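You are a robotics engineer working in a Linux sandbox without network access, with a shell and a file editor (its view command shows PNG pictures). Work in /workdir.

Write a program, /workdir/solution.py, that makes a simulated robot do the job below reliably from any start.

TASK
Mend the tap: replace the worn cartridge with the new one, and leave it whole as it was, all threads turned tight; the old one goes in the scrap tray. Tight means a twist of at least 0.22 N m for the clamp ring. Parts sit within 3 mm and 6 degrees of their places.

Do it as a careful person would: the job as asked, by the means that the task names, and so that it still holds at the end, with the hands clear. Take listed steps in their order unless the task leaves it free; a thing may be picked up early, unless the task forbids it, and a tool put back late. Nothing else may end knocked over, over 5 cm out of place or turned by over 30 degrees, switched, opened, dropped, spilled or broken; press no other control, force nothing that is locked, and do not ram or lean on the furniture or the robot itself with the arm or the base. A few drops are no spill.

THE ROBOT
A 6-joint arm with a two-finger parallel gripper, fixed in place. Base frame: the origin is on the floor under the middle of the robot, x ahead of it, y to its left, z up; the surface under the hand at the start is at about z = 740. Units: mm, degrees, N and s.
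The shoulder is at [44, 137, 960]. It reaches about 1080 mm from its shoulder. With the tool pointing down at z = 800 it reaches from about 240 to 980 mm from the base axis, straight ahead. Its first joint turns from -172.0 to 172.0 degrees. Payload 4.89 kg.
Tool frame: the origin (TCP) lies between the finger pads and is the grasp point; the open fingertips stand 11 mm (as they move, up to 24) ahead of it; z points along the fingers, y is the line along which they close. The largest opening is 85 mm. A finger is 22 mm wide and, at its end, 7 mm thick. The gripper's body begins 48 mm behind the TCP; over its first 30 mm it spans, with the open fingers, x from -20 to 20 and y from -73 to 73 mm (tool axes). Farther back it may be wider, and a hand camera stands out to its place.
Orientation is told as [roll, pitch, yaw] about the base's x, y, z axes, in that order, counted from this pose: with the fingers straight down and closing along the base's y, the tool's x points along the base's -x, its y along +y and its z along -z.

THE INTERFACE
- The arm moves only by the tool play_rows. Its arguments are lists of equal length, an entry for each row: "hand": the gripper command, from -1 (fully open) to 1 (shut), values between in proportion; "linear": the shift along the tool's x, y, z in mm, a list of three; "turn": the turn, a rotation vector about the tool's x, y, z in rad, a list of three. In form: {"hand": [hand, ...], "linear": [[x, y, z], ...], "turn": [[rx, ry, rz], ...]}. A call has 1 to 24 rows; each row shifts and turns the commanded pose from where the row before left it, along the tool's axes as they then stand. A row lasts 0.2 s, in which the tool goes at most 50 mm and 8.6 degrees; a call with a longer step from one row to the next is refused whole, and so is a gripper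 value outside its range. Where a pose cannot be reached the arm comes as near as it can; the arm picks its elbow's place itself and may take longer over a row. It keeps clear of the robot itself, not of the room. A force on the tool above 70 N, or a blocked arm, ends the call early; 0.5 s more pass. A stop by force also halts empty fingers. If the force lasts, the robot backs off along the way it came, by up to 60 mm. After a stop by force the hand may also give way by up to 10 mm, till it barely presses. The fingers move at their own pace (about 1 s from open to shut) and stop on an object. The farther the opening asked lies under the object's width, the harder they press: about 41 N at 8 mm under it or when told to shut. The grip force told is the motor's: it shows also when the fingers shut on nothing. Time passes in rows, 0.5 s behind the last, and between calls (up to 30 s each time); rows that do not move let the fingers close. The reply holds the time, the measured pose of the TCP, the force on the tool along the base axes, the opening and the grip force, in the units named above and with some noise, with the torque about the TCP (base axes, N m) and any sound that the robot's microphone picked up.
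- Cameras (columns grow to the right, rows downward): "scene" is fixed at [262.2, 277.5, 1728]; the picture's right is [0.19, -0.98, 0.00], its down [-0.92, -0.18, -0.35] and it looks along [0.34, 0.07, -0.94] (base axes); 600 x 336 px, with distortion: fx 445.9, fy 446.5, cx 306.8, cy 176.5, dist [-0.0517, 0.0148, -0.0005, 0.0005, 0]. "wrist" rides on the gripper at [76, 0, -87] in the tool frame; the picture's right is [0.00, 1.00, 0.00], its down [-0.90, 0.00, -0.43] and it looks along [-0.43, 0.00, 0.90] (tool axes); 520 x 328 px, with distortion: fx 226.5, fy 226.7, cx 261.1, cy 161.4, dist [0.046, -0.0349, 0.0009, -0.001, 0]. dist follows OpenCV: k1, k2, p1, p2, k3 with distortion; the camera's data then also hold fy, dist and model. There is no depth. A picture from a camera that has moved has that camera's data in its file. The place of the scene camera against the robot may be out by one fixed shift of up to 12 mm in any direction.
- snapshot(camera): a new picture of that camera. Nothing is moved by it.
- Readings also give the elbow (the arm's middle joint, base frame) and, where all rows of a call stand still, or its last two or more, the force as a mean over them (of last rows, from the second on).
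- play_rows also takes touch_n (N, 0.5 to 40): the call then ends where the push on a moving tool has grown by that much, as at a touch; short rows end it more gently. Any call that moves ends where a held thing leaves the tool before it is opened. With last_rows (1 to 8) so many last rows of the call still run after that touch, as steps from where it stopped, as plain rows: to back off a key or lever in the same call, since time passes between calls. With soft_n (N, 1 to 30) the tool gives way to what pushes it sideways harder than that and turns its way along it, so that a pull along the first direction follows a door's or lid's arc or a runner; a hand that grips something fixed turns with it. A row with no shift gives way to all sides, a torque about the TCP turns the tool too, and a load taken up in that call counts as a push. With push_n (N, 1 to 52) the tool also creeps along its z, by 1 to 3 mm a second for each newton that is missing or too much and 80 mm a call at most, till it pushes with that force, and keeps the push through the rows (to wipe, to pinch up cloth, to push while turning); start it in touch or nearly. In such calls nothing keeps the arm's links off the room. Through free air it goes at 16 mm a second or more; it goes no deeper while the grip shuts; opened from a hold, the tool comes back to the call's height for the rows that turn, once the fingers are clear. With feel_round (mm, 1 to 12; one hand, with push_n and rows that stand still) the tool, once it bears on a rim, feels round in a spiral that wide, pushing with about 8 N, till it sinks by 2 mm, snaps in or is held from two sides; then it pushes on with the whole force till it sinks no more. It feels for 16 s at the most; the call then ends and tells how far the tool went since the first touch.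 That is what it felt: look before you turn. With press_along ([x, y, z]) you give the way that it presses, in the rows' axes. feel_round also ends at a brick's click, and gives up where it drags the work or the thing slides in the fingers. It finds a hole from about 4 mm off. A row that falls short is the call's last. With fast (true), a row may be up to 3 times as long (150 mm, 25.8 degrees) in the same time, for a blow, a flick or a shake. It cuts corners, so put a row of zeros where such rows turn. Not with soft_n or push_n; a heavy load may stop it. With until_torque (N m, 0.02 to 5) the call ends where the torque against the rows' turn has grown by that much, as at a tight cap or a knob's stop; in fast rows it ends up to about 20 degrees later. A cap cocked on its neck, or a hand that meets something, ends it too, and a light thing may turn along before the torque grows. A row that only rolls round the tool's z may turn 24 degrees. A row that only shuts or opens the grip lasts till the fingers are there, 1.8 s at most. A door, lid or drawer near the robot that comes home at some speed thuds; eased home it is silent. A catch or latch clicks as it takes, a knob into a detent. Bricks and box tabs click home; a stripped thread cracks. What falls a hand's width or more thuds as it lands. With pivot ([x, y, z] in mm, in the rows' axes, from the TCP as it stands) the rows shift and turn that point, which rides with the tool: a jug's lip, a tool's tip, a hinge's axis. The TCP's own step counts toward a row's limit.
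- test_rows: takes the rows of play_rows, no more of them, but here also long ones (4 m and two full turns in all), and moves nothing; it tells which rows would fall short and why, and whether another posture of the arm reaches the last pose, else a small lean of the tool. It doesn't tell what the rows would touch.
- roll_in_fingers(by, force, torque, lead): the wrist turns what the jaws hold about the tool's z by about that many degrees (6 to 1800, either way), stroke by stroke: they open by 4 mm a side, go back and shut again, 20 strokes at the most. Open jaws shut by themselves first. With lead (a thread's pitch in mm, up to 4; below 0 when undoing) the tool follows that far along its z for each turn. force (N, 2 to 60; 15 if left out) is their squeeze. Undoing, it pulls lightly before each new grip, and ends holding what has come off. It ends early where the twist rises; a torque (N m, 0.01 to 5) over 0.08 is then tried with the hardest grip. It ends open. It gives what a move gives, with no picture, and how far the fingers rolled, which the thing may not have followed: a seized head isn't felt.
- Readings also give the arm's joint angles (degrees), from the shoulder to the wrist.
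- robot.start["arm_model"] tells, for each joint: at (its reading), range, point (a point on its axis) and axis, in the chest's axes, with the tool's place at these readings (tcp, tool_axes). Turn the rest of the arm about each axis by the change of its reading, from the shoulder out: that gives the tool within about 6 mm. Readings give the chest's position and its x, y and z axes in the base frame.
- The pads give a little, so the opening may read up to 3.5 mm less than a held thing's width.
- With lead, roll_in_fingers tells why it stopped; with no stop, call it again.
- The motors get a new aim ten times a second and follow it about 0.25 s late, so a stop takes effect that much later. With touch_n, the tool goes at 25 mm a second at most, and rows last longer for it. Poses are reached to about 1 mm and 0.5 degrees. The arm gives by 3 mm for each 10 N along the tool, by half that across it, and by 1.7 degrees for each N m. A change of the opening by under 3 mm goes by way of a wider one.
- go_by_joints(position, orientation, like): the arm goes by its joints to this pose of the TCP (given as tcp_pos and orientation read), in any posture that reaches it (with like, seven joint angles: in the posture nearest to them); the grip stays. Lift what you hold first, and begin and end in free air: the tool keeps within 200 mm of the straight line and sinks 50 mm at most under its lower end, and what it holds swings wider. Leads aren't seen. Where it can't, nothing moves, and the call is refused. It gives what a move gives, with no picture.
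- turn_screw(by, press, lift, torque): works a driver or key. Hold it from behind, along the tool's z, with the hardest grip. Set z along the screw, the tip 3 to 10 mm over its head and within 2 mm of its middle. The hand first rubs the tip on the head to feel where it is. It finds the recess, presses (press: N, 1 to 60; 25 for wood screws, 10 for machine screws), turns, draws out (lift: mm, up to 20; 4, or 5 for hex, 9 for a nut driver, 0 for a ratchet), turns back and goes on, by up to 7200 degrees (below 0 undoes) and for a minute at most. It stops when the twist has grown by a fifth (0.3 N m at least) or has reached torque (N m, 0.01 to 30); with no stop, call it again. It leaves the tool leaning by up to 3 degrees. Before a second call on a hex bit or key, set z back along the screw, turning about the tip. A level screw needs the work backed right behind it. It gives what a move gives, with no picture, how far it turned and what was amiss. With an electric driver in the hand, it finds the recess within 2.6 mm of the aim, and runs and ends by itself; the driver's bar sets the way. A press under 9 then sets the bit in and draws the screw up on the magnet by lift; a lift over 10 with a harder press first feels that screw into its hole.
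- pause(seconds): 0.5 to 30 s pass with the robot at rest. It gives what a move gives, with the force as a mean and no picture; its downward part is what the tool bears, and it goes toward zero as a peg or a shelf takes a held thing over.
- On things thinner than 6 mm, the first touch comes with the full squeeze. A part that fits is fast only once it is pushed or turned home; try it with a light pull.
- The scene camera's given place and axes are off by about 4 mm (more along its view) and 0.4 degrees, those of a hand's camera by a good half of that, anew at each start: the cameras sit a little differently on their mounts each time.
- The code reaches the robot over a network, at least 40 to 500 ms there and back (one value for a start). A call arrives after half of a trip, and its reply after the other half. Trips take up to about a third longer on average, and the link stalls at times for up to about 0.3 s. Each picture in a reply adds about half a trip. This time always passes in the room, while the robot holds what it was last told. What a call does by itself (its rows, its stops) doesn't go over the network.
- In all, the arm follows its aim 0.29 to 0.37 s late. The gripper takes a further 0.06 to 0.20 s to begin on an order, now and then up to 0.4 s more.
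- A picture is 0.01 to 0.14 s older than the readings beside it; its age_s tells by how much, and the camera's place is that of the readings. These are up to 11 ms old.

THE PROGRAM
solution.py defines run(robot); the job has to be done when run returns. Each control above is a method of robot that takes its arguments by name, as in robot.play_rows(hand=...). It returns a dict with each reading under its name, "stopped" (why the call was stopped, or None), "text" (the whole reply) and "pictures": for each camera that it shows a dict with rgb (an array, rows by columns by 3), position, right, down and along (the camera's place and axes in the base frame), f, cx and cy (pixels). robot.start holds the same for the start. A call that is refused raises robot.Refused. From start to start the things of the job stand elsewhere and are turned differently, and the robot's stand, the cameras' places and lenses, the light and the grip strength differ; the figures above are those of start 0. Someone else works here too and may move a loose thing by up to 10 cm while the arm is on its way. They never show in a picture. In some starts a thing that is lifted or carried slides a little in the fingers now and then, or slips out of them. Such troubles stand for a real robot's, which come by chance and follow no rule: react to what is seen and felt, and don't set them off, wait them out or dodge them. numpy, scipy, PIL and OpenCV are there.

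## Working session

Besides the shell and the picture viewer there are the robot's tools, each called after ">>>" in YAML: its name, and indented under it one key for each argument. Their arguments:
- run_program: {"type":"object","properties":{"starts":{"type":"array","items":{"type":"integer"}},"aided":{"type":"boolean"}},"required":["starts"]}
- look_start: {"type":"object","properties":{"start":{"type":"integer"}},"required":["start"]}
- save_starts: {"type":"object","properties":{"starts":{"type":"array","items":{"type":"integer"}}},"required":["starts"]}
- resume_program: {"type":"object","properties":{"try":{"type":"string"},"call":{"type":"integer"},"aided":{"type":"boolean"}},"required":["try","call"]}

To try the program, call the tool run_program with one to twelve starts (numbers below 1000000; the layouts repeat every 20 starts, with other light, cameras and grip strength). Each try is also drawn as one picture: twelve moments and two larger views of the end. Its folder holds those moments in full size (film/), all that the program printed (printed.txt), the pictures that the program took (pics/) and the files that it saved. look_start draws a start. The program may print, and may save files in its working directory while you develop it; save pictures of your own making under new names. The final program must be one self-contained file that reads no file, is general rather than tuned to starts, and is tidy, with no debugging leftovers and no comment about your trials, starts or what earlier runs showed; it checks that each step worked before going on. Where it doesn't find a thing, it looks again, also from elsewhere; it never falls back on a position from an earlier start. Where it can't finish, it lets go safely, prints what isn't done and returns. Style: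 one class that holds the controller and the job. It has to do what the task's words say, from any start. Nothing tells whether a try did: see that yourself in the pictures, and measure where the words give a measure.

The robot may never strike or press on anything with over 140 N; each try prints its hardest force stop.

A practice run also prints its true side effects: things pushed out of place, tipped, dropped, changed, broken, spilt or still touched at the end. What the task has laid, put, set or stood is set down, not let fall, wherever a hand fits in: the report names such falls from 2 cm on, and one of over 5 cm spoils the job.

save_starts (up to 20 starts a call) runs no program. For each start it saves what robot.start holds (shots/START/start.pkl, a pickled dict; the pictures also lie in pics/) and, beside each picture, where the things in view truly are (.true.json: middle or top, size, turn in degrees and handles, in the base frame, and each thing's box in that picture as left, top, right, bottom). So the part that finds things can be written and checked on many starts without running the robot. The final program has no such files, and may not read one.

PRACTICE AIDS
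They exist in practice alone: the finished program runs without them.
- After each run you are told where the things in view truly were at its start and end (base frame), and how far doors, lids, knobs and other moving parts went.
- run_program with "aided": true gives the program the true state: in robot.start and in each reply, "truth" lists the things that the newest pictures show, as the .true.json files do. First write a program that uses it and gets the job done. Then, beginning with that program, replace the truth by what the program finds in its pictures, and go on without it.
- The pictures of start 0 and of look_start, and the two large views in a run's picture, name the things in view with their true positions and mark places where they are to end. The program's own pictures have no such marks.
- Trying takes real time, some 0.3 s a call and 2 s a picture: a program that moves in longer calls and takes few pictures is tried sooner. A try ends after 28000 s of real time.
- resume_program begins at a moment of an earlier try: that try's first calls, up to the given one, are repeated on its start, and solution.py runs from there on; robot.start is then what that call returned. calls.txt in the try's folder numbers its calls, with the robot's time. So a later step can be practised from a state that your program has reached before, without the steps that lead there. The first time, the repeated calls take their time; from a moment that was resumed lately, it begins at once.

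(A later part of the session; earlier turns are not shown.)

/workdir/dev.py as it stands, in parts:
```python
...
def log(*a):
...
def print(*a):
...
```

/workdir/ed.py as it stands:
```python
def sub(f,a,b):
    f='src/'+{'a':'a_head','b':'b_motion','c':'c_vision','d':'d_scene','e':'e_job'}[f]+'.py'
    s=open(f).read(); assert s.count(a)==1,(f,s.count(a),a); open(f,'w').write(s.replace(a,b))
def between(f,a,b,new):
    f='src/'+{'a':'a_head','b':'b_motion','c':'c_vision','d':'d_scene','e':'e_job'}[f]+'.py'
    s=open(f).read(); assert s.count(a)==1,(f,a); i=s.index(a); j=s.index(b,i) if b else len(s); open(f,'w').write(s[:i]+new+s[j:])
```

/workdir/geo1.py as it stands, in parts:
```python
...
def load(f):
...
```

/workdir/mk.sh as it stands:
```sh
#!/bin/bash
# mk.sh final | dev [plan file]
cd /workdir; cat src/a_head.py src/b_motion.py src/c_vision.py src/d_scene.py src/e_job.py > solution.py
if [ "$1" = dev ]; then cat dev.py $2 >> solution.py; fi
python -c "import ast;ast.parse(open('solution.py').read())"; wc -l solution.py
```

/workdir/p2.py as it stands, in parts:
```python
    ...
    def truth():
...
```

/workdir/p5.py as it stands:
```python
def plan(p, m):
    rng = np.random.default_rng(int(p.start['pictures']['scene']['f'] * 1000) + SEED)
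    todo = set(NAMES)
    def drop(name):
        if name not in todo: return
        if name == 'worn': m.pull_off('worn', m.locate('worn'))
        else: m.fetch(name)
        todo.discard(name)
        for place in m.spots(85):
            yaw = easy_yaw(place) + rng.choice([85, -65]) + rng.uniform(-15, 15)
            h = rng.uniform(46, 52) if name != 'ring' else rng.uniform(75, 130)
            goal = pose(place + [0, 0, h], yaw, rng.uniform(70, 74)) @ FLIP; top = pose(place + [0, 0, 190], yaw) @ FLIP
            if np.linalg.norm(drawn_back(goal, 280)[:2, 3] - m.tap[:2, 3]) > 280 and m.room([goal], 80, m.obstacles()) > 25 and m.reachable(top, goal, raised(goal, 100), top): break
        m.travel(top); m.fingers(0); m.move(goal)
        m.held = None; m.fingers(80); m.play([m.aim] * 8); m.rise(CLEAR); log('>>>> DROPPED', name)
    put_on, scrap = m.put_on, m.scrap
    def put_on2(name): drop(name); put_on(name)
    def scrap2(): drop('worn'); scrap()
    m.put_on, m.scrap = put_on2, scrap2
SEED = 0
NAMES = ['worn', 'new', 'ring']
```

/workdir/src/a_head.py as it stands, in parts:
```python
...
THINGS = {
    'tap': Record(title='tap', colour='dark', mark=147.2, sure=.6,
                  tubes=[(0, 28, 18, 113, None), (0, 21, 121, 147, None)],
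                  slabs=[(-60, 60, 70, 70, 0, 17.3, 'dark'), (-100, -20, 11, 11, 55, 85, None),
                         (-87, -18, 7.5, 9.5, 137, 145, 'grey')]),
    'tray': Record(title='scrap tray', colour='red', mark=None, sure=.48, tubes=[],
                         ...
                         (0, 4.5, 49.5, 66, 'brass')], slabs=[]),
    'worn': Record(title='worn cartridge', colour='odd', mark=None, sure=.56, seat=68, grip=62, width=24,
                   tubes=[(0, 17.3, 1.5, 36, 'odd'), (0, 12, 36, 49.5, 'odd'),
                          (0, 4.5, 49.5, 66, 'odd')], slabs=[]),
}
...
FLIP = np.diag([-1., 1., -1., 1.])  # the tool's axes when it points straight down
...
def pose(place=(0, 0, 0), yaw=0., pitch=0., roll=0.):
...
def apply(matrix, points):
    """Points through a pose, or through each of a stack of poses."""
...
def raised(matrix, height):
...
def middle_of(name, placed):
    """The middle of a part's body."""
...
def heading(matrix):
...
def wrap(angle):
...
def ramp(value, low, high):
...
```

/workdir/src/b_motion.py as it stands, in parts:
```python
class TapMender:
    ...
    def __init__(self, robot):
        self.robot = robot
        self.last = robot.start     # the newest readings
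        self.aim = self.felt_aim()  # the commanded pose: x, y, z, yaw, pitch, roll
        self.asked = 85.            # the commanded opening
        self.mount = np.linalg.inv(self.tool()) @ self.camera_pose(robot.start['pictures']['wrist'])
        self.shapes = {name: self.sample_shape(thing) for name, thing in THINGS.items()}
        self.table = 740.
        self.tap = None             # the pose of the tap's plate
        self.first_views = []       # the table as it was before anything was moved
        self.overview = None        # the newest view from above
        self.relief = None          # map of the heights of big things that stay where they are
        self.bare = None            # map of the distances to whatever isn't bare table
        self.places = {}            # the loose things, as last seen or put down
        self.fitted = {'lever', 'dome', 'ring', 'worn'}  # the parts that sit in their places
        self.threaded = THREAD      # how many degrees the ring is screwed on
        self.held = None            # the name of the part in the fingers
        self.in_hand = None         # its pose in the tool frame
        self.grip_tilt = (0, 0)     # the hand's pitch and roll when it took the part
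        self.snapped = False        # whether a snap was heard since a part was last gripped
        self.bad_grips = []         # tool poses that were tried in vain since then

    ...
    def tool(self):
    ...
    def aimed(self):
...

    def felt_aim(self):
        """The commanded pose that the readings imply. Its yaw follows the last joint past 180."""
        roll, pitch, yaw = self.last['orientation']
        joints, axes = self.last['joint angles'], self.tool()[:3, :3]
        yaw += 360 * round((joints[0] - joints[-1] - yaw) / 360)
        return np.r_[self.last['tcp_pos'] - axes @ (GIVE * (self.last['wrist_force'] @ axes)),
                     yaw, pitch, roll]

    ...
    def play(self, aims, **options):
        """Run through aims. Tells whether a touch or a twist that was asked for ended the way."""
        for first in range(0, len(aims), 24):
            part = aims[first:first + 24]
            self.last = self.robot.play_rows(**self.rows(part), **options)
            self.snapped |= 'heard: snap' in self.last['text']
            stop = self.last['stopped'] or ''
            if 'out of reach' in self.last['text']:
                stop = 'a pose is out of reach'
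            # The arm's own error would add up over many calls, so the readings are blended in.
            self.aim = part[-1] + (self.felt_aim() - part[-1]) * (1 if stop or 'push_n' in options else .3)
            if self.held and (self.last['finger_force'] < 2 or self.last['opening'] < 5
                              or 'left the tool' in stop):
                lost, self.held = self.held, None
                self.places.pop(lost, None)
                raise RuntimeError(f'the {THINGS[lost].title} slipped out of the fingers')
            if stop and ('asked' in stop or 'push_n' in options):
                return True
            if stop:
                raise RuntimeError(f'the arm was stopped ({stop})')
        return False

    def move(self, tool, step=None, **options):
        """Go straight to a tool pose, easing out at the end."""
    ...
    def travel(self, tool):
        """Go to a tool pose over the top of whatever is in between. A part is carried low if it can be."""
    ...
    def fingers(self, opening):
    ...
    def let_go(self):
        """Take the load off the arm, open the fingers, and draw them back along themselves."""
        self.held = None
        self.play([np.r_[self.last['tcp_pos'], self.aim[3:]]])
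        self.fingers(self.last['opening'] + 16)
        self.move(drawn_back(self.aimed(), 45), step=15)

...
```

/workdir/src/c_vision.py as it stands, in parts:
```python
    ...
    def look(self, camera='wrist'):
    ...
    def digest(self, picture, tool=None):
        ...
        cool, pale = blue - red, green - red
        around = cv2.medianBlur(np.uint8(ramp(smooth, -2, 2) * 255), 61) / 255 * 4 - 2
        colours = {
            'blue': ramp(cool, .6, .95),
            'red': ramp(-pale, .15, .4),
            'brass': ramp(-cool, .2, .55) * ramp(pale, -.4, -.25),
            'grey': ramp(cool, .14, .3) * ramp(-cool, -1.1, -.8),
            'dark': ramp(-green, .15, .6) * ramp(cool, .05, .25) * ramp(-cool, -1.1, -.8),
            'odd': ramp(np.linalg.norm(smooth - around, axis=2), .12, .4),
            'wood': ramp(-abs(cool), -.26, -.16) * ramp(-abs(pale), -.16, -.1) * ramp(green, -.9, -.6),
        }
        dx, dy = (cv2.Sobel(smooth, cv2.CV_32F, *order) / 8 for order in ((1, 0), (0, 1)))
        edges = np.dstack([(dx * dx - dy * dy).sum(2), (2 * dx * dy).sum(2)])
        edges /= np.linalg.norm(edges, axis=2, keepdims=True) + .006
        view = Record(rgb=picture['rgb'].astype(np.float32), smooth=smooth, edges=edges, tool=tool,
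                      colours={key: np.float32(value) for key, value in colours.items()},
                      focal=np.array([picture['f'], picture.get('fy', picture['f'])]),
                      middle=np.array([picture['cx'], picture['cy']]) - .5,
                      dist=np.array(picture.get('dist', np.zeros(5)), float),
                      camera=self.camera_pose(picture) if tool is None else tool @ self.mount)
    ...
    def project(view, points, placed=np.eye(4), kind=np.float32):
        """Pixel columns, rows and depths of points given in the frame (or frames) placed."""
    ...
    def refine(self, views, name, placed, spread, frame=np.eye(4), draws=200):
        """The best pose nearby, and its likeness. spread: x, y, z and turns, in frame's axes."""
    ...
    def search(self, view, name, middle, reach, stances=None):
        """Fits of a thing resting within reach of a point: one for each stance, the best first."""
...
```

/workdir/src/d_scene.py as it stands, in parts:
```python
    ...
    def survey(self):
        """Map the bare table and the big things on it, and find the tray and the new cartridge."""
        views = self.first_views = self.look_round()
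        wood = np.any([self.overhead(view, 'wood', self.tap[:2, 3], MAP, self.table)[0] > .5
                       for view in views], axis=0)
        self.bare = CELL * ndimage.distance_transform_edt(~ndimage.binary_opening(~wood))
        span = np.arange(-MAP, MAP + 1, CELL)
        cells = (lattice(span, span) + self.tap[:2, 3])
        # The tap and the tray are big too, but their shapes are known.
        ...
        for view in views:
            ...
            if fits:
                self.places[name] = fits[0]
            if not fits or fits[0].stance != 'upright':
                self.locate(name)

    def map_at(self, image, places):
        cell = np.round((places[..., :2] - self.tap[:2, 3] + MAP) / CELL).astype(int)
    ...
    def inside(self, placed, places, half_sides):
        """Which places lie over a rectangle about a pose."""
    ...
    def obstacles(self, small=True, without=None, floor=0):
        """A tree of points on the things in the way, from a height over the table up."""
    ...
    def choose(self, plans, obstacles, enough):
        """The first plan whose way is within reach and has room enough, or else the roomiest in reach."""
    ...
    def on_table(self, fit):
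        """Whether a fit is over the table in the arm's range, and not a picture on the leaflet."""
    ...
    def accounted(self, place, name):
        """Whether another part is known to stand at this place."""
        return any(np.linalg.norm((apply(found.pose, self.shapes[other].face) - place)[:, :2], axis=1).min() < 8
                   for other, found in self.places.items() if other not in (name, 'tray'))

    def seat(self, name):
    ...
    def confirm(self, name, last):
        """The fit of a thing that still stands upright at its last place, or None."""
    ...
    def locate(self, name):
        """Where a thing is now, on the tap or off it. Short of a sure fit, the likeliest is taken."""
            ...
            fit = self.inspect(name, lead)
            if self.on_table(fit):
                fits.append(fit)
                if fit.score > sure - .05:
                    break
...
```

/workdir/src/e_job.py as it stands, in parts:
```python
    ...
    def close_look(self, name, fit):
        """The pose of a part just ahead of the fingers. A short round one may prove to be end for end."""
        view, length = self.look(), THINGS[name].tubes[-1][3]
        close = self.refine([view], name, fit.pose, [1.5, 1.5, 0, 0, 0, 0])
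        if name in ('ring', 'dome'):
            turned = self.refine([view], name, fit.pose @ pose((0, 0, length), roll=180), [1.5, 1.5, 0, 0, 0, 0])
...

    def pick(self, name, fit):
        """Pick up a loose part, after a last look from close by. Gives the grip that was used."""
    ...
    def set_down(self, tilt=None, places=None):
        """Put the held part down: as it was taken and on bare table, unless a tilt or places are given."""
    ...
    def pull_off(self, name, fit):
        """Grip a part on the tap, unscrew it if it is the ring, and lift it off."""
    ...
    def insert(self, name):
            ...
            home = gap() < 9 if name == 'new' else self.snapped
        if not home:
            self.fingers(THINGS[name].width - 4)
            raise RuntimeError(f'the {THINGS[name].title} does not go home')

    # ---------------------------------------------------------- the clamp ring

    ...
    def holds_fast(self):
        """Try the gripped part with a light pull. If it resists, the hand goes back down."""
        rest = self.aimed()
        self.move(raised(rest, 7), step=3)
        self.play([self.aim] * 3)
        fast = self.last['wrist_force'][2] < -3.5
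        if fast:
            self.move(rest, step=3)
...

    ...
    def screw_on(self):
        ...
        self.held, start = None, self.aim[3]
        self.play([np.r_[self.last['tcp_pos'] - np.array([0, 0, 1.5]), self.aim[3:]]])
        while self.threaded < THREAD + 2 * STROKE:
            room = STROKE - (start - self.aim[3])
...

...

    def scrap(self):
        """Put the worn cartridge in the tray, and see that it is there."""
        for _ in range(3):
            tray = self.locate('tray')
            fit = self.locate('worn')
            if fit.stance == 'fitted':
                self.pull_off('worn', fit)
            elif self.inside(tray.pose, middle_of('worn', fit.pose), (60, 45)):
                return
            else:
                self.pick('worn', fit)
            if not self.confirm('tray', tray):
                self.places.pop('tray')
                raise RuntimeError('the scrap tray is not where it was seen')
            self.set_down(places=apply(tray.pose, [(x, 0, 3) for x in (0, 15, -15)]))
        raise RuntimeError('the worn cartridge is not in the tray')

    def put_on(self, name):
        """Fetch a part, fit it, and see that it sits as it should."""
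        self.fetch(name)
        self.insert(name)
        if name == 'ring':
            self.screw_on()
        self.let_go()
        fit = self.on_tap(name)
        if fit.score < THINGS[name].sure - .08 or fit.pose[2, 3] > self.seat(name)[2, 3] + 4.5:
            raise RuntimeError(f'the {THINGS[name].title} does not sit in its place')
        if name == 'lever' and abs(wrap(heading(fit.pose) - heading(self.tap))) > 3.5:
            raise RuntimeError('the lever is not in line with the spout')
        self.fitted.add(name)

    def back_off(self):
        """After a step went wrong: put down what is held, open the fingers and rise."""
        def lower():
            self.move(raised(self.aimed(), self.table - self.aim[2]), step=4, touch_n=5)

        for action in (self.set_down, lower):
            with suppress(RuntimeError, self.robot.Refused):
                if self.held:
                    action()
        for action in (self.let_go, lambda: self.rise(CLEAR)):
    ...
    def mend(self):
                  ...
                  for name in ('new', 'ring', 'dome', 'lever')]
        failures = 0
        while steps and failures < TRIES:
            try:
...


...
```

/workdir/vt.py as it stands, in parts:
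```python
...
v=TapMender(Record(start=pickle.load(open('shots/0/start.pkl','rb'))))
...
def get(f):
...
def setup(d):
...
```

View /workdir/v/a.png

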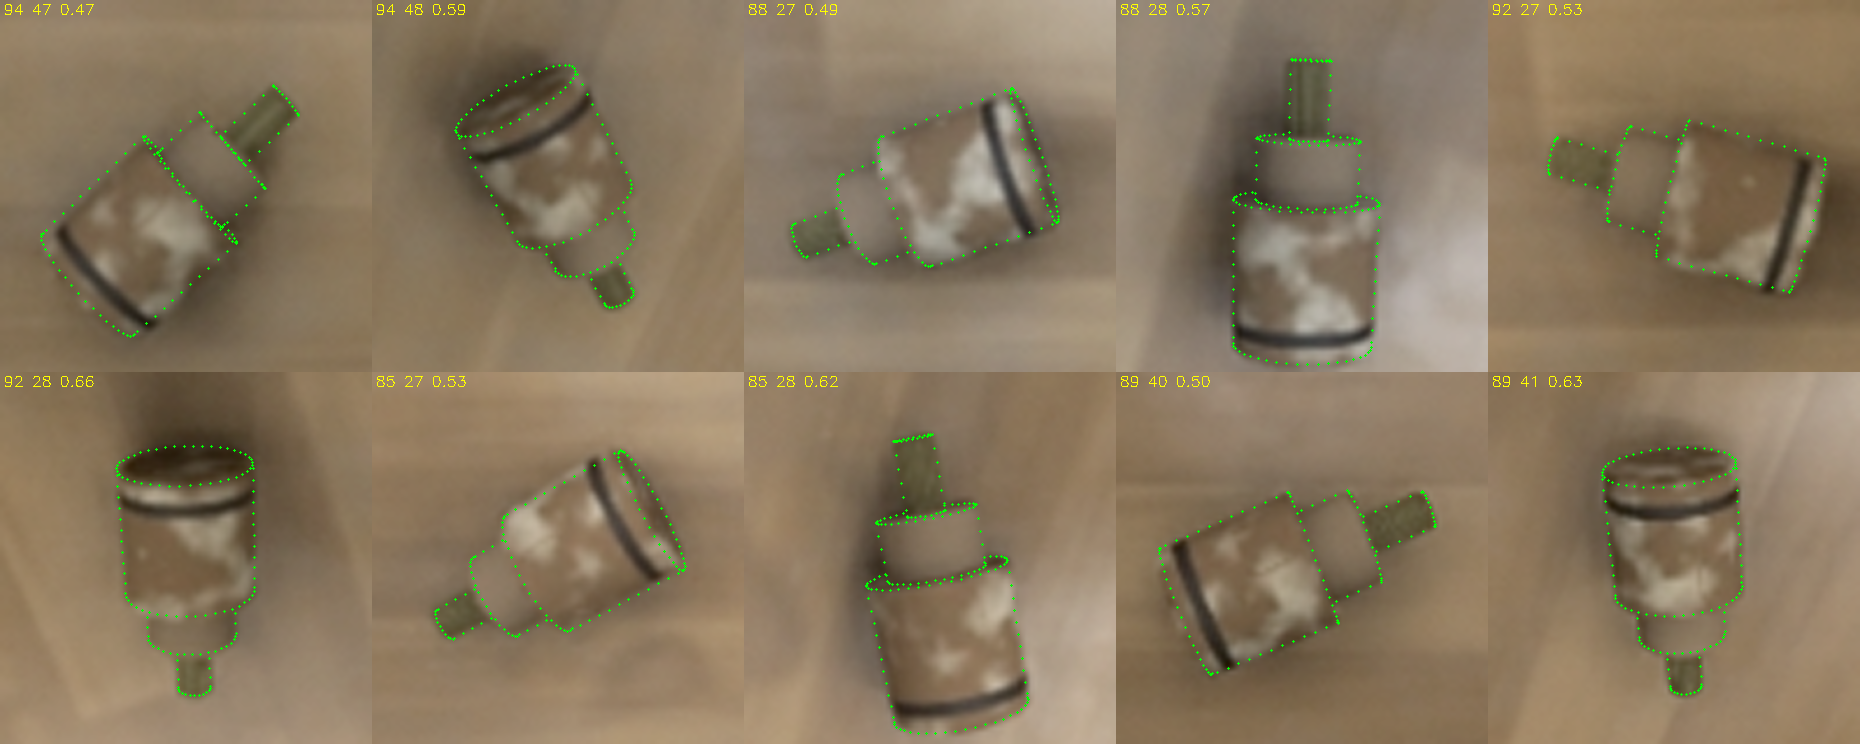

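```bash
cd /workdir && sed -n '/picture 81 /,/picture 84 /p' runs/024_start92/log.txt | grep -vE 'File|raise|\^|search|self\.' | sed -E "s/\('(new ca|dome c|tap le|worn c)'[^)]*\),? ?//g" | cut -c1-220 | head -50
```

```text
      #526 picture 81 wrist [('clamp ', [-57.1, 368.1, 11.4], 160.0, 0), ]
     refine ring 1  0.89 [-56.1 367.4   0. ] yaw -1.4 tilt 0 px 1.3
     refine ring 1  0.53 [-56.4 368.9  24. ] yaw -1.4 tilt 180 px 2.0
      #527 9 {'touch_n': 7} t 715.6 [-55.1 367.4  23.9] [0.0, 0.0, 125.6] F [0.5, -0.7, -0.3] Tz -0.03 w 62.7 0.1 
      #528 1  t 716.9 [-55.2 367.4  23.9] [0.0, 0.0, 125.6] F [-0.2, 0.2, -0.3] Tz -0.01 w 48.5 10.1 
      #529 5  t 718.6 [-55.7 367.5  48.8] [0.0, 0.0, 125.6] F [0.5, 0.3, -1.0] Tz -0.02 w 48.5 10.1 
      #531 4  t 720.2 [-55.7 366.8  79.6] [0.0, 0.0, 125.6] F [-0.4, 0.4, 0.1] Tz -0.02 w 48.5 9.8 
      #533 16  t 724.2 [ -1.5   0.3 189.6] [0.0, 0.0, 125.5] F [-0.1, -0.3, -0.7] Tz 0.02 w 48.5 9.9 
      #534 picture 82 wrist [('clamp ', [-2.0, 2.1, 174.4], 160.0, 0), ]
     refine ring 1  0.82 [ -3.    2.3 162.5] yaw 125.4 tilt 3 px 2.4
      #535 4  t 726.0 [ -0.8   0.1 150. ] [0.0, 0.0, 125.6] F [-0.5, -0.4, -1.5] Tz -0.01 w 48.5 10.1 
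      #536 1  t 727.2 [ -0.8   0.2 149.7] [0.0, 0.0, 125.6] F [0.0, 0.1, -0.2] Tz 0.0 w 48.5 30.4 
      #537 20 {'touch_n': 4} t 731.1 [  1.1   0.6 122.9] [0.0, 0.0, 125.6] F [-0.4, -0.2, -0.2] Tz -0.01 w 48.5 30.3 ['stopped in row 17: TOUCH']
      #538 8 {'push_n': 6} t 733.4 [  0.9  -1.3 115.1] [0.1, 0.2, 125.5] F [-1.8, -4.8, 5.4] Tz 0.05 w 48.5 30.6 
      #539 3 {'push_n': 8, 'feel_round': 5} t 738.0 [  0.9  -1.3 115.1] [0.1, 0.1, 125.6] F [0.4, 0.4, -0.5] Tz 0.01 w 48.5 30.8 ['the tool went since the first touch: [0.0, 0.0, 0.0]', 'stopped in row 3: it sank and bea
      #540 5 {'push_n': 10} t 739.7 [  0.9  -1.3 115.1] [0.1, 0.1, 125.6] F [-2.7, 1.3, 9.1] Tz 0.01 w 48.5 30.7 
      #541 5 {'push_n': 16} t 741.4 [  0.9  -1.3 115.1] [0.1, 0.1, 125.6] F [-3.4, 3.2, 16.9] Tz 0.02 w 48.5 30.9 
      #542 3  t 742.7 [  0.9  -1.3 115.1] [0.1, 0.1, 125.6] F [-3.1, 0.7, -2.2] Tz 0.03 w 48.5 30.2 
      #543 3  t 744.0 [  0.9  -1.3 115.1] [0.1, 0.1, 125.6] F [-3.0, 0.4, -1.9] Tz 0.02 w 48.5 30.5 
      #544 1  t 745.6 [  0.9  -1.3 115. ] [0.1, 0.0, 125.6] F [-3.2, 3.0, -2.6] Tz 0.0 w 48.5 10.5 
>>>> Trying to fit the clamp ring: the clamp ring does not go home.
Traceback (most recent call last):
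RuntimeError: the clamp ring does not go home

    choose after 22 room 31 [-144.    72.    23.9] [-84.4   0.    0. ]  
      #547 6  t 747.1 [  0.4  -0.7 128.4] [0.4, 0.1, 125.5] F [1.3, -1.2, -0.8] Tz -0.03 w 48.8 10.7 ['stopped in row 3: the force on the tool passed its limit at 70 N (the readings are from after the stop)']
      #548 24 {'touch_n': 5} t 748.2 [ -0.2  -0.2 126.5] [0.5, -0.2, 125.5] F [0.1, 0.7, 0.1] Tz 0.02 w 48.2 11.1 ['stopped in row 3: TOUCH']
      #549 1  t 749.1 [ -0.8   0.4 126.8] [0.5, 0.0, 125.5] F [1.6, -0.6, 0.4] Tz -0.02 w 48.2 11.1 
      #550 1  t 750.5 [ -0.9   0.6 126.6] [0.5, 0.0, 125.5] F [0.1, 0.3, 0.1] Tz -0.01 w 64.7 0.1 
      #551 5  t 752.2 [  0.2  -0.4 171.5] [0.5, 0.0, 125.5] F [-0.6, -0.5, 0.2] Tz -0.01 w 64.7 0.0 
      #553 3  t 753.5 [  0.9  -1.2 190.5] [0.5, 0.0, 125.5] F [-0.2, -0.6, -0.4] Tz -0.03 w 64.7 0.2 
  locate ring
      #556 16  t 757.6 [  0.1   0.2 189.8] [0.0, 0.1, 0.0] F [1.0, -1.3, 0.8] Tz 0.02 w 64.7 0.1 
      #557 picture 83 wrist [('clamp ', [-0.0, 0.1, 99.4], 163.0, 0), ]
     refine ring 1  0.73 [ 0.   0.  86.1] yaw -0.0 tilt 0 px 1.0
     refine ring 1  0.73 [ 0.1 -0.3 86.7] yaw -0.0 tilt 3 px 0.7
     refine ring 1  0.74 [ 0.4 -0.8 86. ] yaw -0.0 tilt 3 px 5.6
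     refine ring 1  0.75 [ 8.9 -3.1 89.8] yaw 1.7 tilt 23 px 11.0
   on_tap ring fitted 0.73 [ 0.   0.  86.1] yaw -0.0 tilt 0
  located ring fitted 0.73 [ 0.   0.  86.1] yaw -0.0 tilt 0
      #559 picture 84 wrist [('clamp ', [-0.0, 0.1, 99.4], 163.0, 0), ]
```

```bash
cd /workdir && cat > z8.py <<'E'
from ed import *
sub('a',"""colour='odd', mark=None, sure=.56, seat=68, grip=62, width=24,
                   tubes=[(0, 17.3, 1.5, 36, 'odd'), (0, 12, 36, 49.5, 'odd'),
                          (0, 4.5, 49.5, 66, 'odd')], slabs=[]),""",
"""colour='brown', mark=None, sure=.5, seat=68, grip=62, width=24,
                   tubes=[(0, 17.3, 1.5, 36, 'brown'), (0, 12, 36, 49.5, 'brown'),
                          (0, 4.5, 49.5, 66, 'brown')], slabs=[]),""")
sub('c',"""            'odd': ramp(np.linalg.norm(smooth - around, axis=2), .12, .4),
""","")
sub('c',"""        dx, dy = (cv2.Sobel""","""        # Brown has the wood's own hue, so it is known by its shade, and other hues count against it.
        foreign = np.maximum(ramp(abs(cool), .25, .42), colours['red'])
        colours['brown'] = ramp(np.linalg.norm(smooth - around, axis=2), .12, .4) * (1 - 2 * foreign)
        dx, dy = (cv2.Sobel""")
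sub('d','''        return any(np.linalg.norm((apply(found.pose, self.shapes[other].face) - place)[:, :2], axis=1).min() < 8
                   for other, found in self.places.items() if other not in (name, 'tray'))
''','''        others = [apply(found.pose, self.shapes[other].face) for other, found in self.places.items()
                  if 'tray' not in (name, other) and other != name]
        return any(np.linalg.norm((points - place)[:, :2], axis=1).min() < 8 for points in others)
''')
sub('d','''            if self.on_table(fit):
                fits.append(fit)
''','''            if self.on_table(fit) and not self.accounted(apply(fit.pose, [[0, 0, 15]])[0], name):
                fits.append(fit)
''')
sub('d','''            if not fits or fits[0].stance != 'upright':
                self.locate(name)
''','''            if not fits or fits[0].stance != 'upright':
                self.locate(name)
        self.tray_home = self.places['tray'].pose
''')
sub('b','''        self.fitted = {''','''        self.tray_home = None       # the tray's pose at first
        self.dropped = False        # whether any part has slipped out of the fingers
        self.fitted = {''')
sub('b','''                lost, self.held = self.held, None
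                self.places.pop(lost, None)
''','''                lost, self.held, self.dropped = self.held, None, True
''')
sub('b','''    def felt_aim(self):''','''    def unloaded(self):
        """The commanded pose, moved to where the TCP is."""
        return pose(self.last['tcp_pos'], *self.aim[3:]) @ FLIP

    def felt_aim(self):''')
sub('e','''        rest = self.aimed()
        self.move(raised(rest, 7), step=3)
        self.play([self.aim] * 3)
        fast = self.last['wrist_force'][2] < -3.5
''','''        rest = self.unloaded()
        self.move(raised(rest, 6), step=3)
        self.play([self.aim] * 3)
        fast = self.last['wrist_force'][2] < -3.5 or self.last['tcp_pos'][2] < rest[2, 3] + 2
''')
sub('e','''        if not home:
            self.fingers(THINGS[name].width - 4)
''','''        if not home:
            self.fingers(THINGS[name].width - 4)
            if self.move(raised(self.unloaded(), 25), step=3, touch_n=25):
                self.let_go()
''')
between('e','    def scrap(self):','    def put_on(self, name):','''    def scrap(self):
        """Set the worn cartridge down in the tray, also if it has fallen in, and see that it is there."""
        for turn in range(4):
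            tray = self.locate('tray')
            fit = self.locate('worn')
            if fit.stance == 'fitted':
                self.pull_off('worn', fit)
            elif self.inside(tray.pose, middle_of('worn', fit.pose), (60, 45)) and (turn or self.bad_grips):
                self.bad_grips = []
                return
            else:
                self.pick('worn', fit)
            if not self.confirm('tray', tray):
                self.places.pop('tray')
                raise RuntimeError('the scrap tray is not where it was seen')
            self.set_down(places=apply(tray.pose, [(x, 0, 3) for x in (0, 15, -15)]))
        raise RuntimeError('the worn cartridge is not in the tray')

    def keep_tray(self):
        """If a falling part has shoved the tray, slide it back by its rim."""
        for _ in range(3 * self.dropped):
            tray = self.locate('tray').pose
            turn = wrap(2 * (heading(self.tray_home) - heading(tray))) / 2
            home = pose(np.r_[self.tray_home[:2, 3], tray[2, 3]], heading(tray) + turn)
            if np.linalg.norm((home - tray)[:3, 3]) < 30 and abs(turn) < 20:
                return
            rims = [pose(yaw=side) @ pose((63, 0, 38), yaw) @ FLIP for side in (0, 180) for yaw in (90, -90)]
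            plans = [Record(way=[raised(tray @ rim, 45), tray @ rim, home @ rim], opening=24) for rim in rims]
            above, rim, goal = self.choose(plans, self.obstacles(without='tray'), 15).way
            self.asked = 24.
            self.travel(above)
            if self.move(rim, step=5, touch_n=7):
                raise RuntimeError('the fingers met something on their way to the scrap tray')
            self.fingers(0)
            self.move(goal, step=5, touch_n=12)
            self.places['tray'].pose = self.tool() @ np.linalg.inv(rim) @ tray
            self.let_go()
        if self.dropped:
            raise RuntimeError('the scrap tray is out of its place')

''')
sub('e','''        failures = 0
        while''','''        steps += [('leave the scrap tray where it stood', self.keep_tray)]
        failures = 0
        while''')
sub('b',"        self.play([np.r_[self.last['tcp_pos'], self.aim[3:]]])\n","        self.move(self.unloaded())\n")
sub('e',"        self.play([np.r_[self.last['tcp_pos'] - np.array([0, 0, 1.5]), self.aim[3:]]])\n","        self.move(raised(self.unloaded(), -1.5))\n")
E
python z8.py; cat > t.py <<'E'
exec(open('vt.py').read())
for d,ns in (('94',(47,48,41,52,53,32)),('88',(27,28)),('80',(28,29,30,21,19)),('81',(27,28,29)),('83',(28,29))):
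    d='runs/024_start'+d; setup(d); v.bare,v.relief,pl=pickle.load(open(d+'/map.pkl','rb'))
    for n in ns:
        w=get(d+'/x_%03d.pkl'%n); out=[]
        for k,t in w.truth.items():
            if k=='tray' or t.centre[2]>800: continue
            c=np.r_[t.centre[:2],v.table] if k!='lever' else t.pose[:3,3]
            u,r,_=v.project(w,c[None])
            if 40<u<480 and 20<r<220: f=v.search(w,'worn',c,24); out.append('%s %s %.2f'%(k,f[0].stance[0],f[0].score))
        f=v.refine([w],'worn',v.seat('worn'),[0,0,2,0,0,0]); f2=v.search(w,'worn',v.tap[:3,3],40)[0]
        print(d[-2:],n,out,'seat %.2f %.0f'%(f.score,f.pose[2,3]-v.table),'tap %.2f'%f2.score)
E
python t.py
```

```text
94 47 ['ring u 0.32', 'dome u 0.35', 'worn l 0.47'] seat 0.00 68 tap 0.29
94 48 ['new l 0.02', 'ring u 0.30', 'lever l 0.30', 'worn l 0.59'] seat 0.00 68 tap 0.25
94 41 [] seat 0.20 50 tap 0.20
94 52 ['new l 0.25', 'lever l 0.03', 'worn l 0.68'] seat 0.00 68 tap 0.18
94 53 ['new u 0.21', 'worn l 0.55'] seat 0.02 62 tap 0.32
94 32 [] seat 0.56 67 tap 0.21
88 27 ['new u 0.21', 'dome l 0.30', 'lever l 0.19', 'worn l 0.48'] seat 0.00 68 tap 0.30
88 28 ['new u 0.24', 'lever l 0.24', 'worn l 0.56'] seat 0.06 62 tap 0.13
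80 28 ['ring l 0.17', 'dome u 0.54', 'lever l 0.21', 'worn l 0.53'] seat 0.02 68 tap 0.24
80 29 ['dome u 0.53', 'worn l 0.55'] seat 0.06 66 tap 0.17
80 30 ['ring l 0.18', 'dome u 0.36', 'worn l 0.28'] seat 0.00 68 tap 0.26
80 21 ['new u 0.21', 'lever l 0.25', 'worn l 0.56'] seat -0.03 66 tap 0.20
80 19 ['new u 0.21', 'lever l 0.24'] seat 0.57 67 tap 0.21
81 27 ['new u 0.26'] seat -0.05 65 tap 0.18
81 28 ['new u 0.26', 'ring l 0.22', 'dome l 0.24'] seat 0.15 70 tap 0.22
81 29 ['new u 0.26'] seat 0.04 55 tap 0.15
83 28 ['new u 0.22', 'ring l 0.26', 'dome u 0.56', 'lever l 0.29', 'worn l 0.60'] seat 0.00 68 tap 0.30
83 29 ['ring l 0.18', 'dome u 0.50'] seat -0.00 66 tap 0.18
```

```bash
cd /workdir && python - <<'E'
from ed import *
sub('d',"axis=1).min() < 8 for points in others)","axis=1).min() < 17 for points in others)")
s=open('p5.py').read()
s=s.replace("    m.put_on, m.scrap =","""    survey = m.survey
    def survey2():
        survey(); home = m.tray_home
        for k in range(200):
            a = rng.uniform(0, 6.28); goal = pose(home[:3, 3] + 75 * np.array([np.cos(a), np.sin(a), 0]), heading(home) + rng.uniform(-40, 40))
            pts = apply(goal, m.shapes['tray'].edge)
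            if m.obstacles(without='tray').query(pts)[0].min() > 35 and 420 < np.linalg.norm(goal[:2, 3]) < 850: break
        m.tray_home, m.dropped = goal, True
        try: m.keep_tray(); log('>>>> SHOVED tray')
        finally: m.tray_home = home
    m.survey = survey2
    m.put_on, m.scrap =""")
open('p5.py','w').write(s)
E
sed -i 's/^SEED = 0/SEED = 1/' p5.py; ./mk.sh dev p5.py
```

```text
1437 solution.py
```

>>> run_program:
  starts: [80,81,83,85,86,87,90,91,93,96]
  aided: true

```text
start 80: the program ran to its end; ended at 876 s after 576 calls; force stops 0; side effects: none; picture: runs/025_start80/film.png
truly, at the start (base frame, mm): new cartridge middle [598.0, 253.0, 773.0], turned -26.0 degrees; dome cover middle [580.0, 450.0, 837.0], turned -90.0 degrees; tap lever middle [546.0, 450.0, 874.0], turned -90.0 degrees; mixer scrap top [595.0, 140.0, 744.0], turned -90.0 degrees; scrap tray middle [595.0, 140.0, 755.0], turned -90.0 degrees
truly, at the end (base frame, mm): dome cover middle [580.0, 450.0, 837.0], turned -89.0 degrees; tap lever middle [547.0, 449.0, 874.0], turned -89.0 degrees; worn cartridge middle [592.0, 147.0, 762.0], turned 98.0 degrees; mixer scrap top [594.0, 140.0, 744.0], turned -90.0 degrees; scrap tray middle [594.0, 140.0, 755.0], turned -90.0 degrees
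The tap is mended.

start 81: the program ran to its end; ended at 1094 s after 668 calls; force stops 0; side effects: none; picture: runs/025_start81/film.png
truly, at the start (base frame, mm): new cartridge middle [648.0, 247.0, 773.0], turned -122.0 degrees; dome cover middle [580.0, 350.0, 837.0], turned -90.0 degrees; tap lever middle [546.0, 350.0, 874.0], turned -90.0 degrees; mixer scrap top [645.0, 100.0, 744.0], turned -96.0 degrees
truly, at the end (base frame, mm): dome cover middle [580.0, 350.0, 837.0], turned -90.0 degrees; tap lever middle [547.0, 351.0, 874.0], turned -92.0 degrees; worn cartridge middle [644.0, 101.0, 762.0], turned 98.0 degrees; mixer scrap top [646.0, 100.0, 744.0], turned -96.0 degrees; scrap tray middle [646.0, 100.0, 755.0], turned -96.0 degrees
Trying to fit the clamp ring: the clamp ring is not where it was seen.
The tap is mended.

start 83: the program ran to its end; ended at 1147 s after 649 calls; force stops 0; side effects: none; picture: runs/025_start83/film.png
truly, at the start (base frame, mm): new cartridge middle [564.0, 349.0, 773.0], turned 18.0 degrees; dome cover middle [630.0, 500.0, 837.0], turned -90.0 degrees; tap lever middle [596.0, 500.0, 874.0], turned -90.0 degrees; mixer scrap top [725.0, 261.0, 744.0], turned -16.0 degrees
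truly, at the end (base frame, mm): dome cover middle [630.0, 500.0, 837.0], turned -90.0 degrees; tap lever middle [597.0, 500.0, 874.0], turned -91.0 degrees; worn cartridge middle [726.0, 255.0, 762.0], turned 162.0 degrees; mixer scrap top [726.0, 258.0, 744.0], turned -16.0 degrees; scrap tray middle [726.0, 258.0, 755.0], turned -16.0 degrees; tap leaflet middle [941.0, 440.0, 873.0], turned -94.0 degrees
Trying to take off the clamp ring: the clamp ring slipped out of the fingers.
Trying to fit the clamp ring: the clamp ring slipped out of the fingers.
The tap is mended.

start 85: the program ran to its end; ended at 1102 s after 728 calls; force stops 0; side effects: none; picture: runs/025_start85/film.png
truly, at the start (base frame, mm): new cartridge middle [115.0, 575.0, 773.0], turned 94.0 degrees; dome cover middle [198.0, 693.0, 837.0], turned -45.0 degrees; tap lever middle [174.0, 669.0, 874.0], turned -45.0 degrees; mixer scrap top [371.0, 716.0, 744.0], turned 150.0 degrees
truly, at the end (base frame, mm): dome cover middle [198.0, 693.0, 837.0], turned -101.0 degrees; tap lever middle [174.0, 670.0, 874.0], turned -46.0 degrees; worn cartridge middle [369.0, 707.0, 762.0], turned -172.0 degrees; mixer scrap top [371.0, 717.0, 744.0], turned 150.0 degrees; tap leaflet middle [483.0, 860.0, 873.0], turned -45.0 degrees; scrap tray middle [371.0, 717.0, 755.0], turned 150.0 degrees
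Trying to fit the dome cover: the dome cover slipped out of the fingers.
Trying to fit the dome cover: the dome cover has slid in the fingers.
The tap is mended.

start 86: the program ran to its end; ended at 947 s after 615 calls; force stops 0; side effects: none; picture: runs/025_start86/film.png
truly, at the start (base frame, mm): new cartridge middle [739.0, 463.0, 773.0], turned -178.0 degrees; dome cover middle [580.0, 450.0, 837.0], turned -90.0 degrees; tap lever middle [546.0, 450.0, 874.0], turned -90.0 degrees; mixer scrap top [730.0, 256.0, 744.0], turned 52.0 degrees
truly, at the end (base frame, mm): dome cover middle [580.0, 450.0, 837.0], turned -90.0 degrees; tap lever middle [546.0, 450.0, 874.0], turned -89.0 degrees; worn cartridge middle [727.0, 258.0, 762.0], turned 55.0 degrees; mixer scrap top [729.0, 257.0, 744.0], turned 51.0 degrees; scrap tray middle [729.0, 257.0, 755.0], turned 51.0 degrees; tap leaflet middle [929.0, 450.0, 873.0], turned -90.0 degrees
The tap is mended.

start 87: the program ran to its end; ended at 996 s after 667 calls; force stops 0; side effects: none; picture: runs/025_start87/film.png
truly, at the start (base frame, mm): new cartridge middle [745.0, 253.0, 773.0], turned -177.0 degrees; dome cover middle [680.0, 400.0, 837.0], turned -90.0 degrees; tap lever middle [646.0, 400.0, 874.0], turned -90.0 degrees; mixer scrap top [695.0, 90.0, 744.0], turned -90.0 degrees
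truly, at the end (base frame, mm): dome cover middle [680.0, 400.0, 837.0], turned -90.0 degrees; tap lever middle [646.0, 400.0, 874.0], turned -89.0 degrees; worn cartridge middle [693.0, 90.0, 762.0], turned 114.0 degrees; mixer scrap top [697.0, 90.0, 744.0], turned -89.0 degrees; scrap tray middle [697.0, 90.0, 755.0], turned -89.0 degrees
Trying to fit the new cartridge: the new cartridge is not where it was seen.
The tap is mended.

start 90: the program ran to its end; ended at 1090 s after 618 calls; force stops 0; side effects: none; picture: runs/025_start90/film.png
truly, at the start (base frame, mm): new cartridge middle [474.0, 513.0, 773.0], turned 63.0 degrees; dome cover middle [680.0, 550.0, 837.0], turned -90.0 degrees; tap lever middle [646.0, 550.0, 874.0], turned -90.0 degrees; mixer scrap top [748.0, 387.0, 744.0], turned 7.0 degrees
truly, at the end (base frame, mm): dome cover middle [680.0, 550.0, 837.0], turned -90.0 degrees; tap lever middle [646.0, 551.0, 874.0], turned -91.0 degrees; worn cartridge middle [748.0, 391.0, 762.0], turned 17.0 degrees; mixer scrap top [749.0, 386.0, 744.0], turned 7.0 degrees; scrap tray middle [749.0, 386.0, 755.0], turned 7.0 degrees; tap leaflet middle [1003.0, 493.0, 873.0], turned -95.0 degrees
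The tap is mended.

start 91: the program ran to its end; ended at 982 s after 563 calls; force stops 0; side effects: none; picture: runs/025_start91/film.png
truly, at the start (base frame, mm): new cartridge middle [653.0, 264.0, 773.0], turned 110.0 degrees; dome cover middle [580.0, 350.0, 837.0], turned -90.0 degrees; tap lever middle [546.0, 350.0, 874.0], turned -90.0 degrees; mixer scrap top [595.0, 40.0, 744.0], turned -90.0 degrees; scrap tray middle [595.0, 40.0, 755.0], turned -90.0 degrees; tap leaflet middle [855.0, 291.0, 873.0], turned -101.0 degrees
truly, at the end (base frame, mm): dome cover middle [580.0, 350.0, 837.0], turned -85.0 degrees; tap lever middle [547.0, 351.0, 874.0], turned -91.0 degrees; worn cartridge middle [599.0, 42.0, 762.0], turned -97.0 degrees; mixer scrap top [597.0, 40.0, 744.0], turned -90.0 degrees; scrap tray middle [597.0, 40.0, 755.0], turned -90.0 degrees; tap leaflet middle [855.0, 291.0, 873.0], turned -101.0 degrees
Trying to fit the new cartridge: the new cartridge slipped out of the fingers.
The tap is mended.

start 93: the program ran to its end; ended at 875 s after 597 calls; force stops 0; side effects: none; picture: runs/025_start93/film.png
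truly, at the start (base frame, mm): new cartridge middle [514.0, 219.0, 773.0], turned -79.0 degrees; dome cover middle [580.0, 400.0, 837.0], turned -90.0 degrees; tap lever middle [546.0, 400.0, 874.0], turned -90.0 degrees; mixer scrap top [595.0, 90.0, 744.0], turned -90.0 degrees
truly, at the end (base frame, mm): dome cover middle [580.0, 400.0, 837.0], turned -90.0 degrees; tap lever middle [547.0, 400.0, 874.0], turned -91.0 degrees; worn cartridge middle [593.0, 88.0, 762.0], turned 98.0 degrees; mixer scrap top [598.0, 86.0, 744.0], turned -89.0 degrees; scrap tray middle [598.0, 86.0, 755.0], turned -89.0 degrees
The tap is mended.

start 96: the program ran to its end; ended at 963 s after 608 calls; force stops 0; side effects: none; picture: runs/025_start96/film.png
truly, at the start (base frame, mm): new cartridge middle [591.0, 263.0, 773.0], turned -6.0 degrees; dome cover middle [580.0, 450.0, 837.0], turned -90.0 degrees; tap lever middle [546.0, 450.0, 874.0], turned -90.0 degrees; mixer scrap top [595.0, 140.0, 744.0], turned -90.0 degrees; scrap tray middle [595.0, 140.0, 755.0], turned -90.0 degrees
truly, at the end (base frame, mm): dome cover middle [580.0, 450.0, 837.0], turned -90.0 degrees; tap lever middle [546.0, 450.0, 874.0], turned -90.0 degrees; worn cartridge middle [594.0, 145.0, 762.0], turned 84.0 degrees; mixer scrap top [595.0, 138.0, 744.0], turned -89.0 degrees; scrap tray middle [595.0, 138.0, 755.0], turned -89.0 degrees; tap leaflet middle [883.0, 364.0, 873.0], turned -100.0 degrees
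The tap is mended.
```

```bash
cd /workdir && rm -rf src_v2 && cp -r src src_v2 && ./mk.sh final && awk 'length>110{print FILENAME": "FNR": "length": "$0}' src/*.py; python - <<'E'
import ast,re
s=open('solution.py').read(); t=ast.parse(s)
for n in ast.walk(t):
    if isinstance(n,ast.FunctionDef) and len(re.findall(r'\b'+n.name+r'\b',s))<2: print('unused',n.name)
for n in t.body:
    if isinstance(n,ast.Assign):
        for x in ast.walk(n.targets[0]):
            if isinstance(x,ast.Name) and len(re.findall(r'\b'+x.id+r'\b',s))<2: print('unused',x.id)
for f in ast.walk(t):
    if isinstance(f,ast.FunctionDef):
        st={x.id for x in ast.walk(f) if isinstance(x,ast.Name) and isinstance(x.ctx,ast.Store)}|{a.arg for a in f.args.args}
        ld={x.id for x in ast.walk(f) if isinstance(x,ast.Name) and isinstance(x.ctx,ast.Load)}
        if st-ld-{'_','self'}: print(f.name,st-ld-{'_','self'})
E
```

```text
1324 solution.py
src/e_job.py: 67: 113:             turned = self.refine([view], name, fit.pose @ pose((0, 0, length), roll=180), [1.5, 1.5, 0, 0, 0, 0])
unused __init__
```

```bash
cd /workdir && python - <<'E'
from ed import *
sub('e','''        view, length = self.look(), THINGS[name].tubes[-1][3]
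        close = self.refine([view], name, fit.pose, [1.5, 1.5, 0, 0, 0, 0])
''','''        view, length, spread = self.look(), THINGS[name].tubes[-1][3], [1.5, 1.5, 0, 0, 0, 0]
        close = self.refine([view], name, fit.pose, spread)
''')
sub('e',"roll=180), [1.5, 1.5, 0, 0, 0, 0])","roll=180), spread)")
E
./mk.sh final
```

```text
1324 solution.py
```

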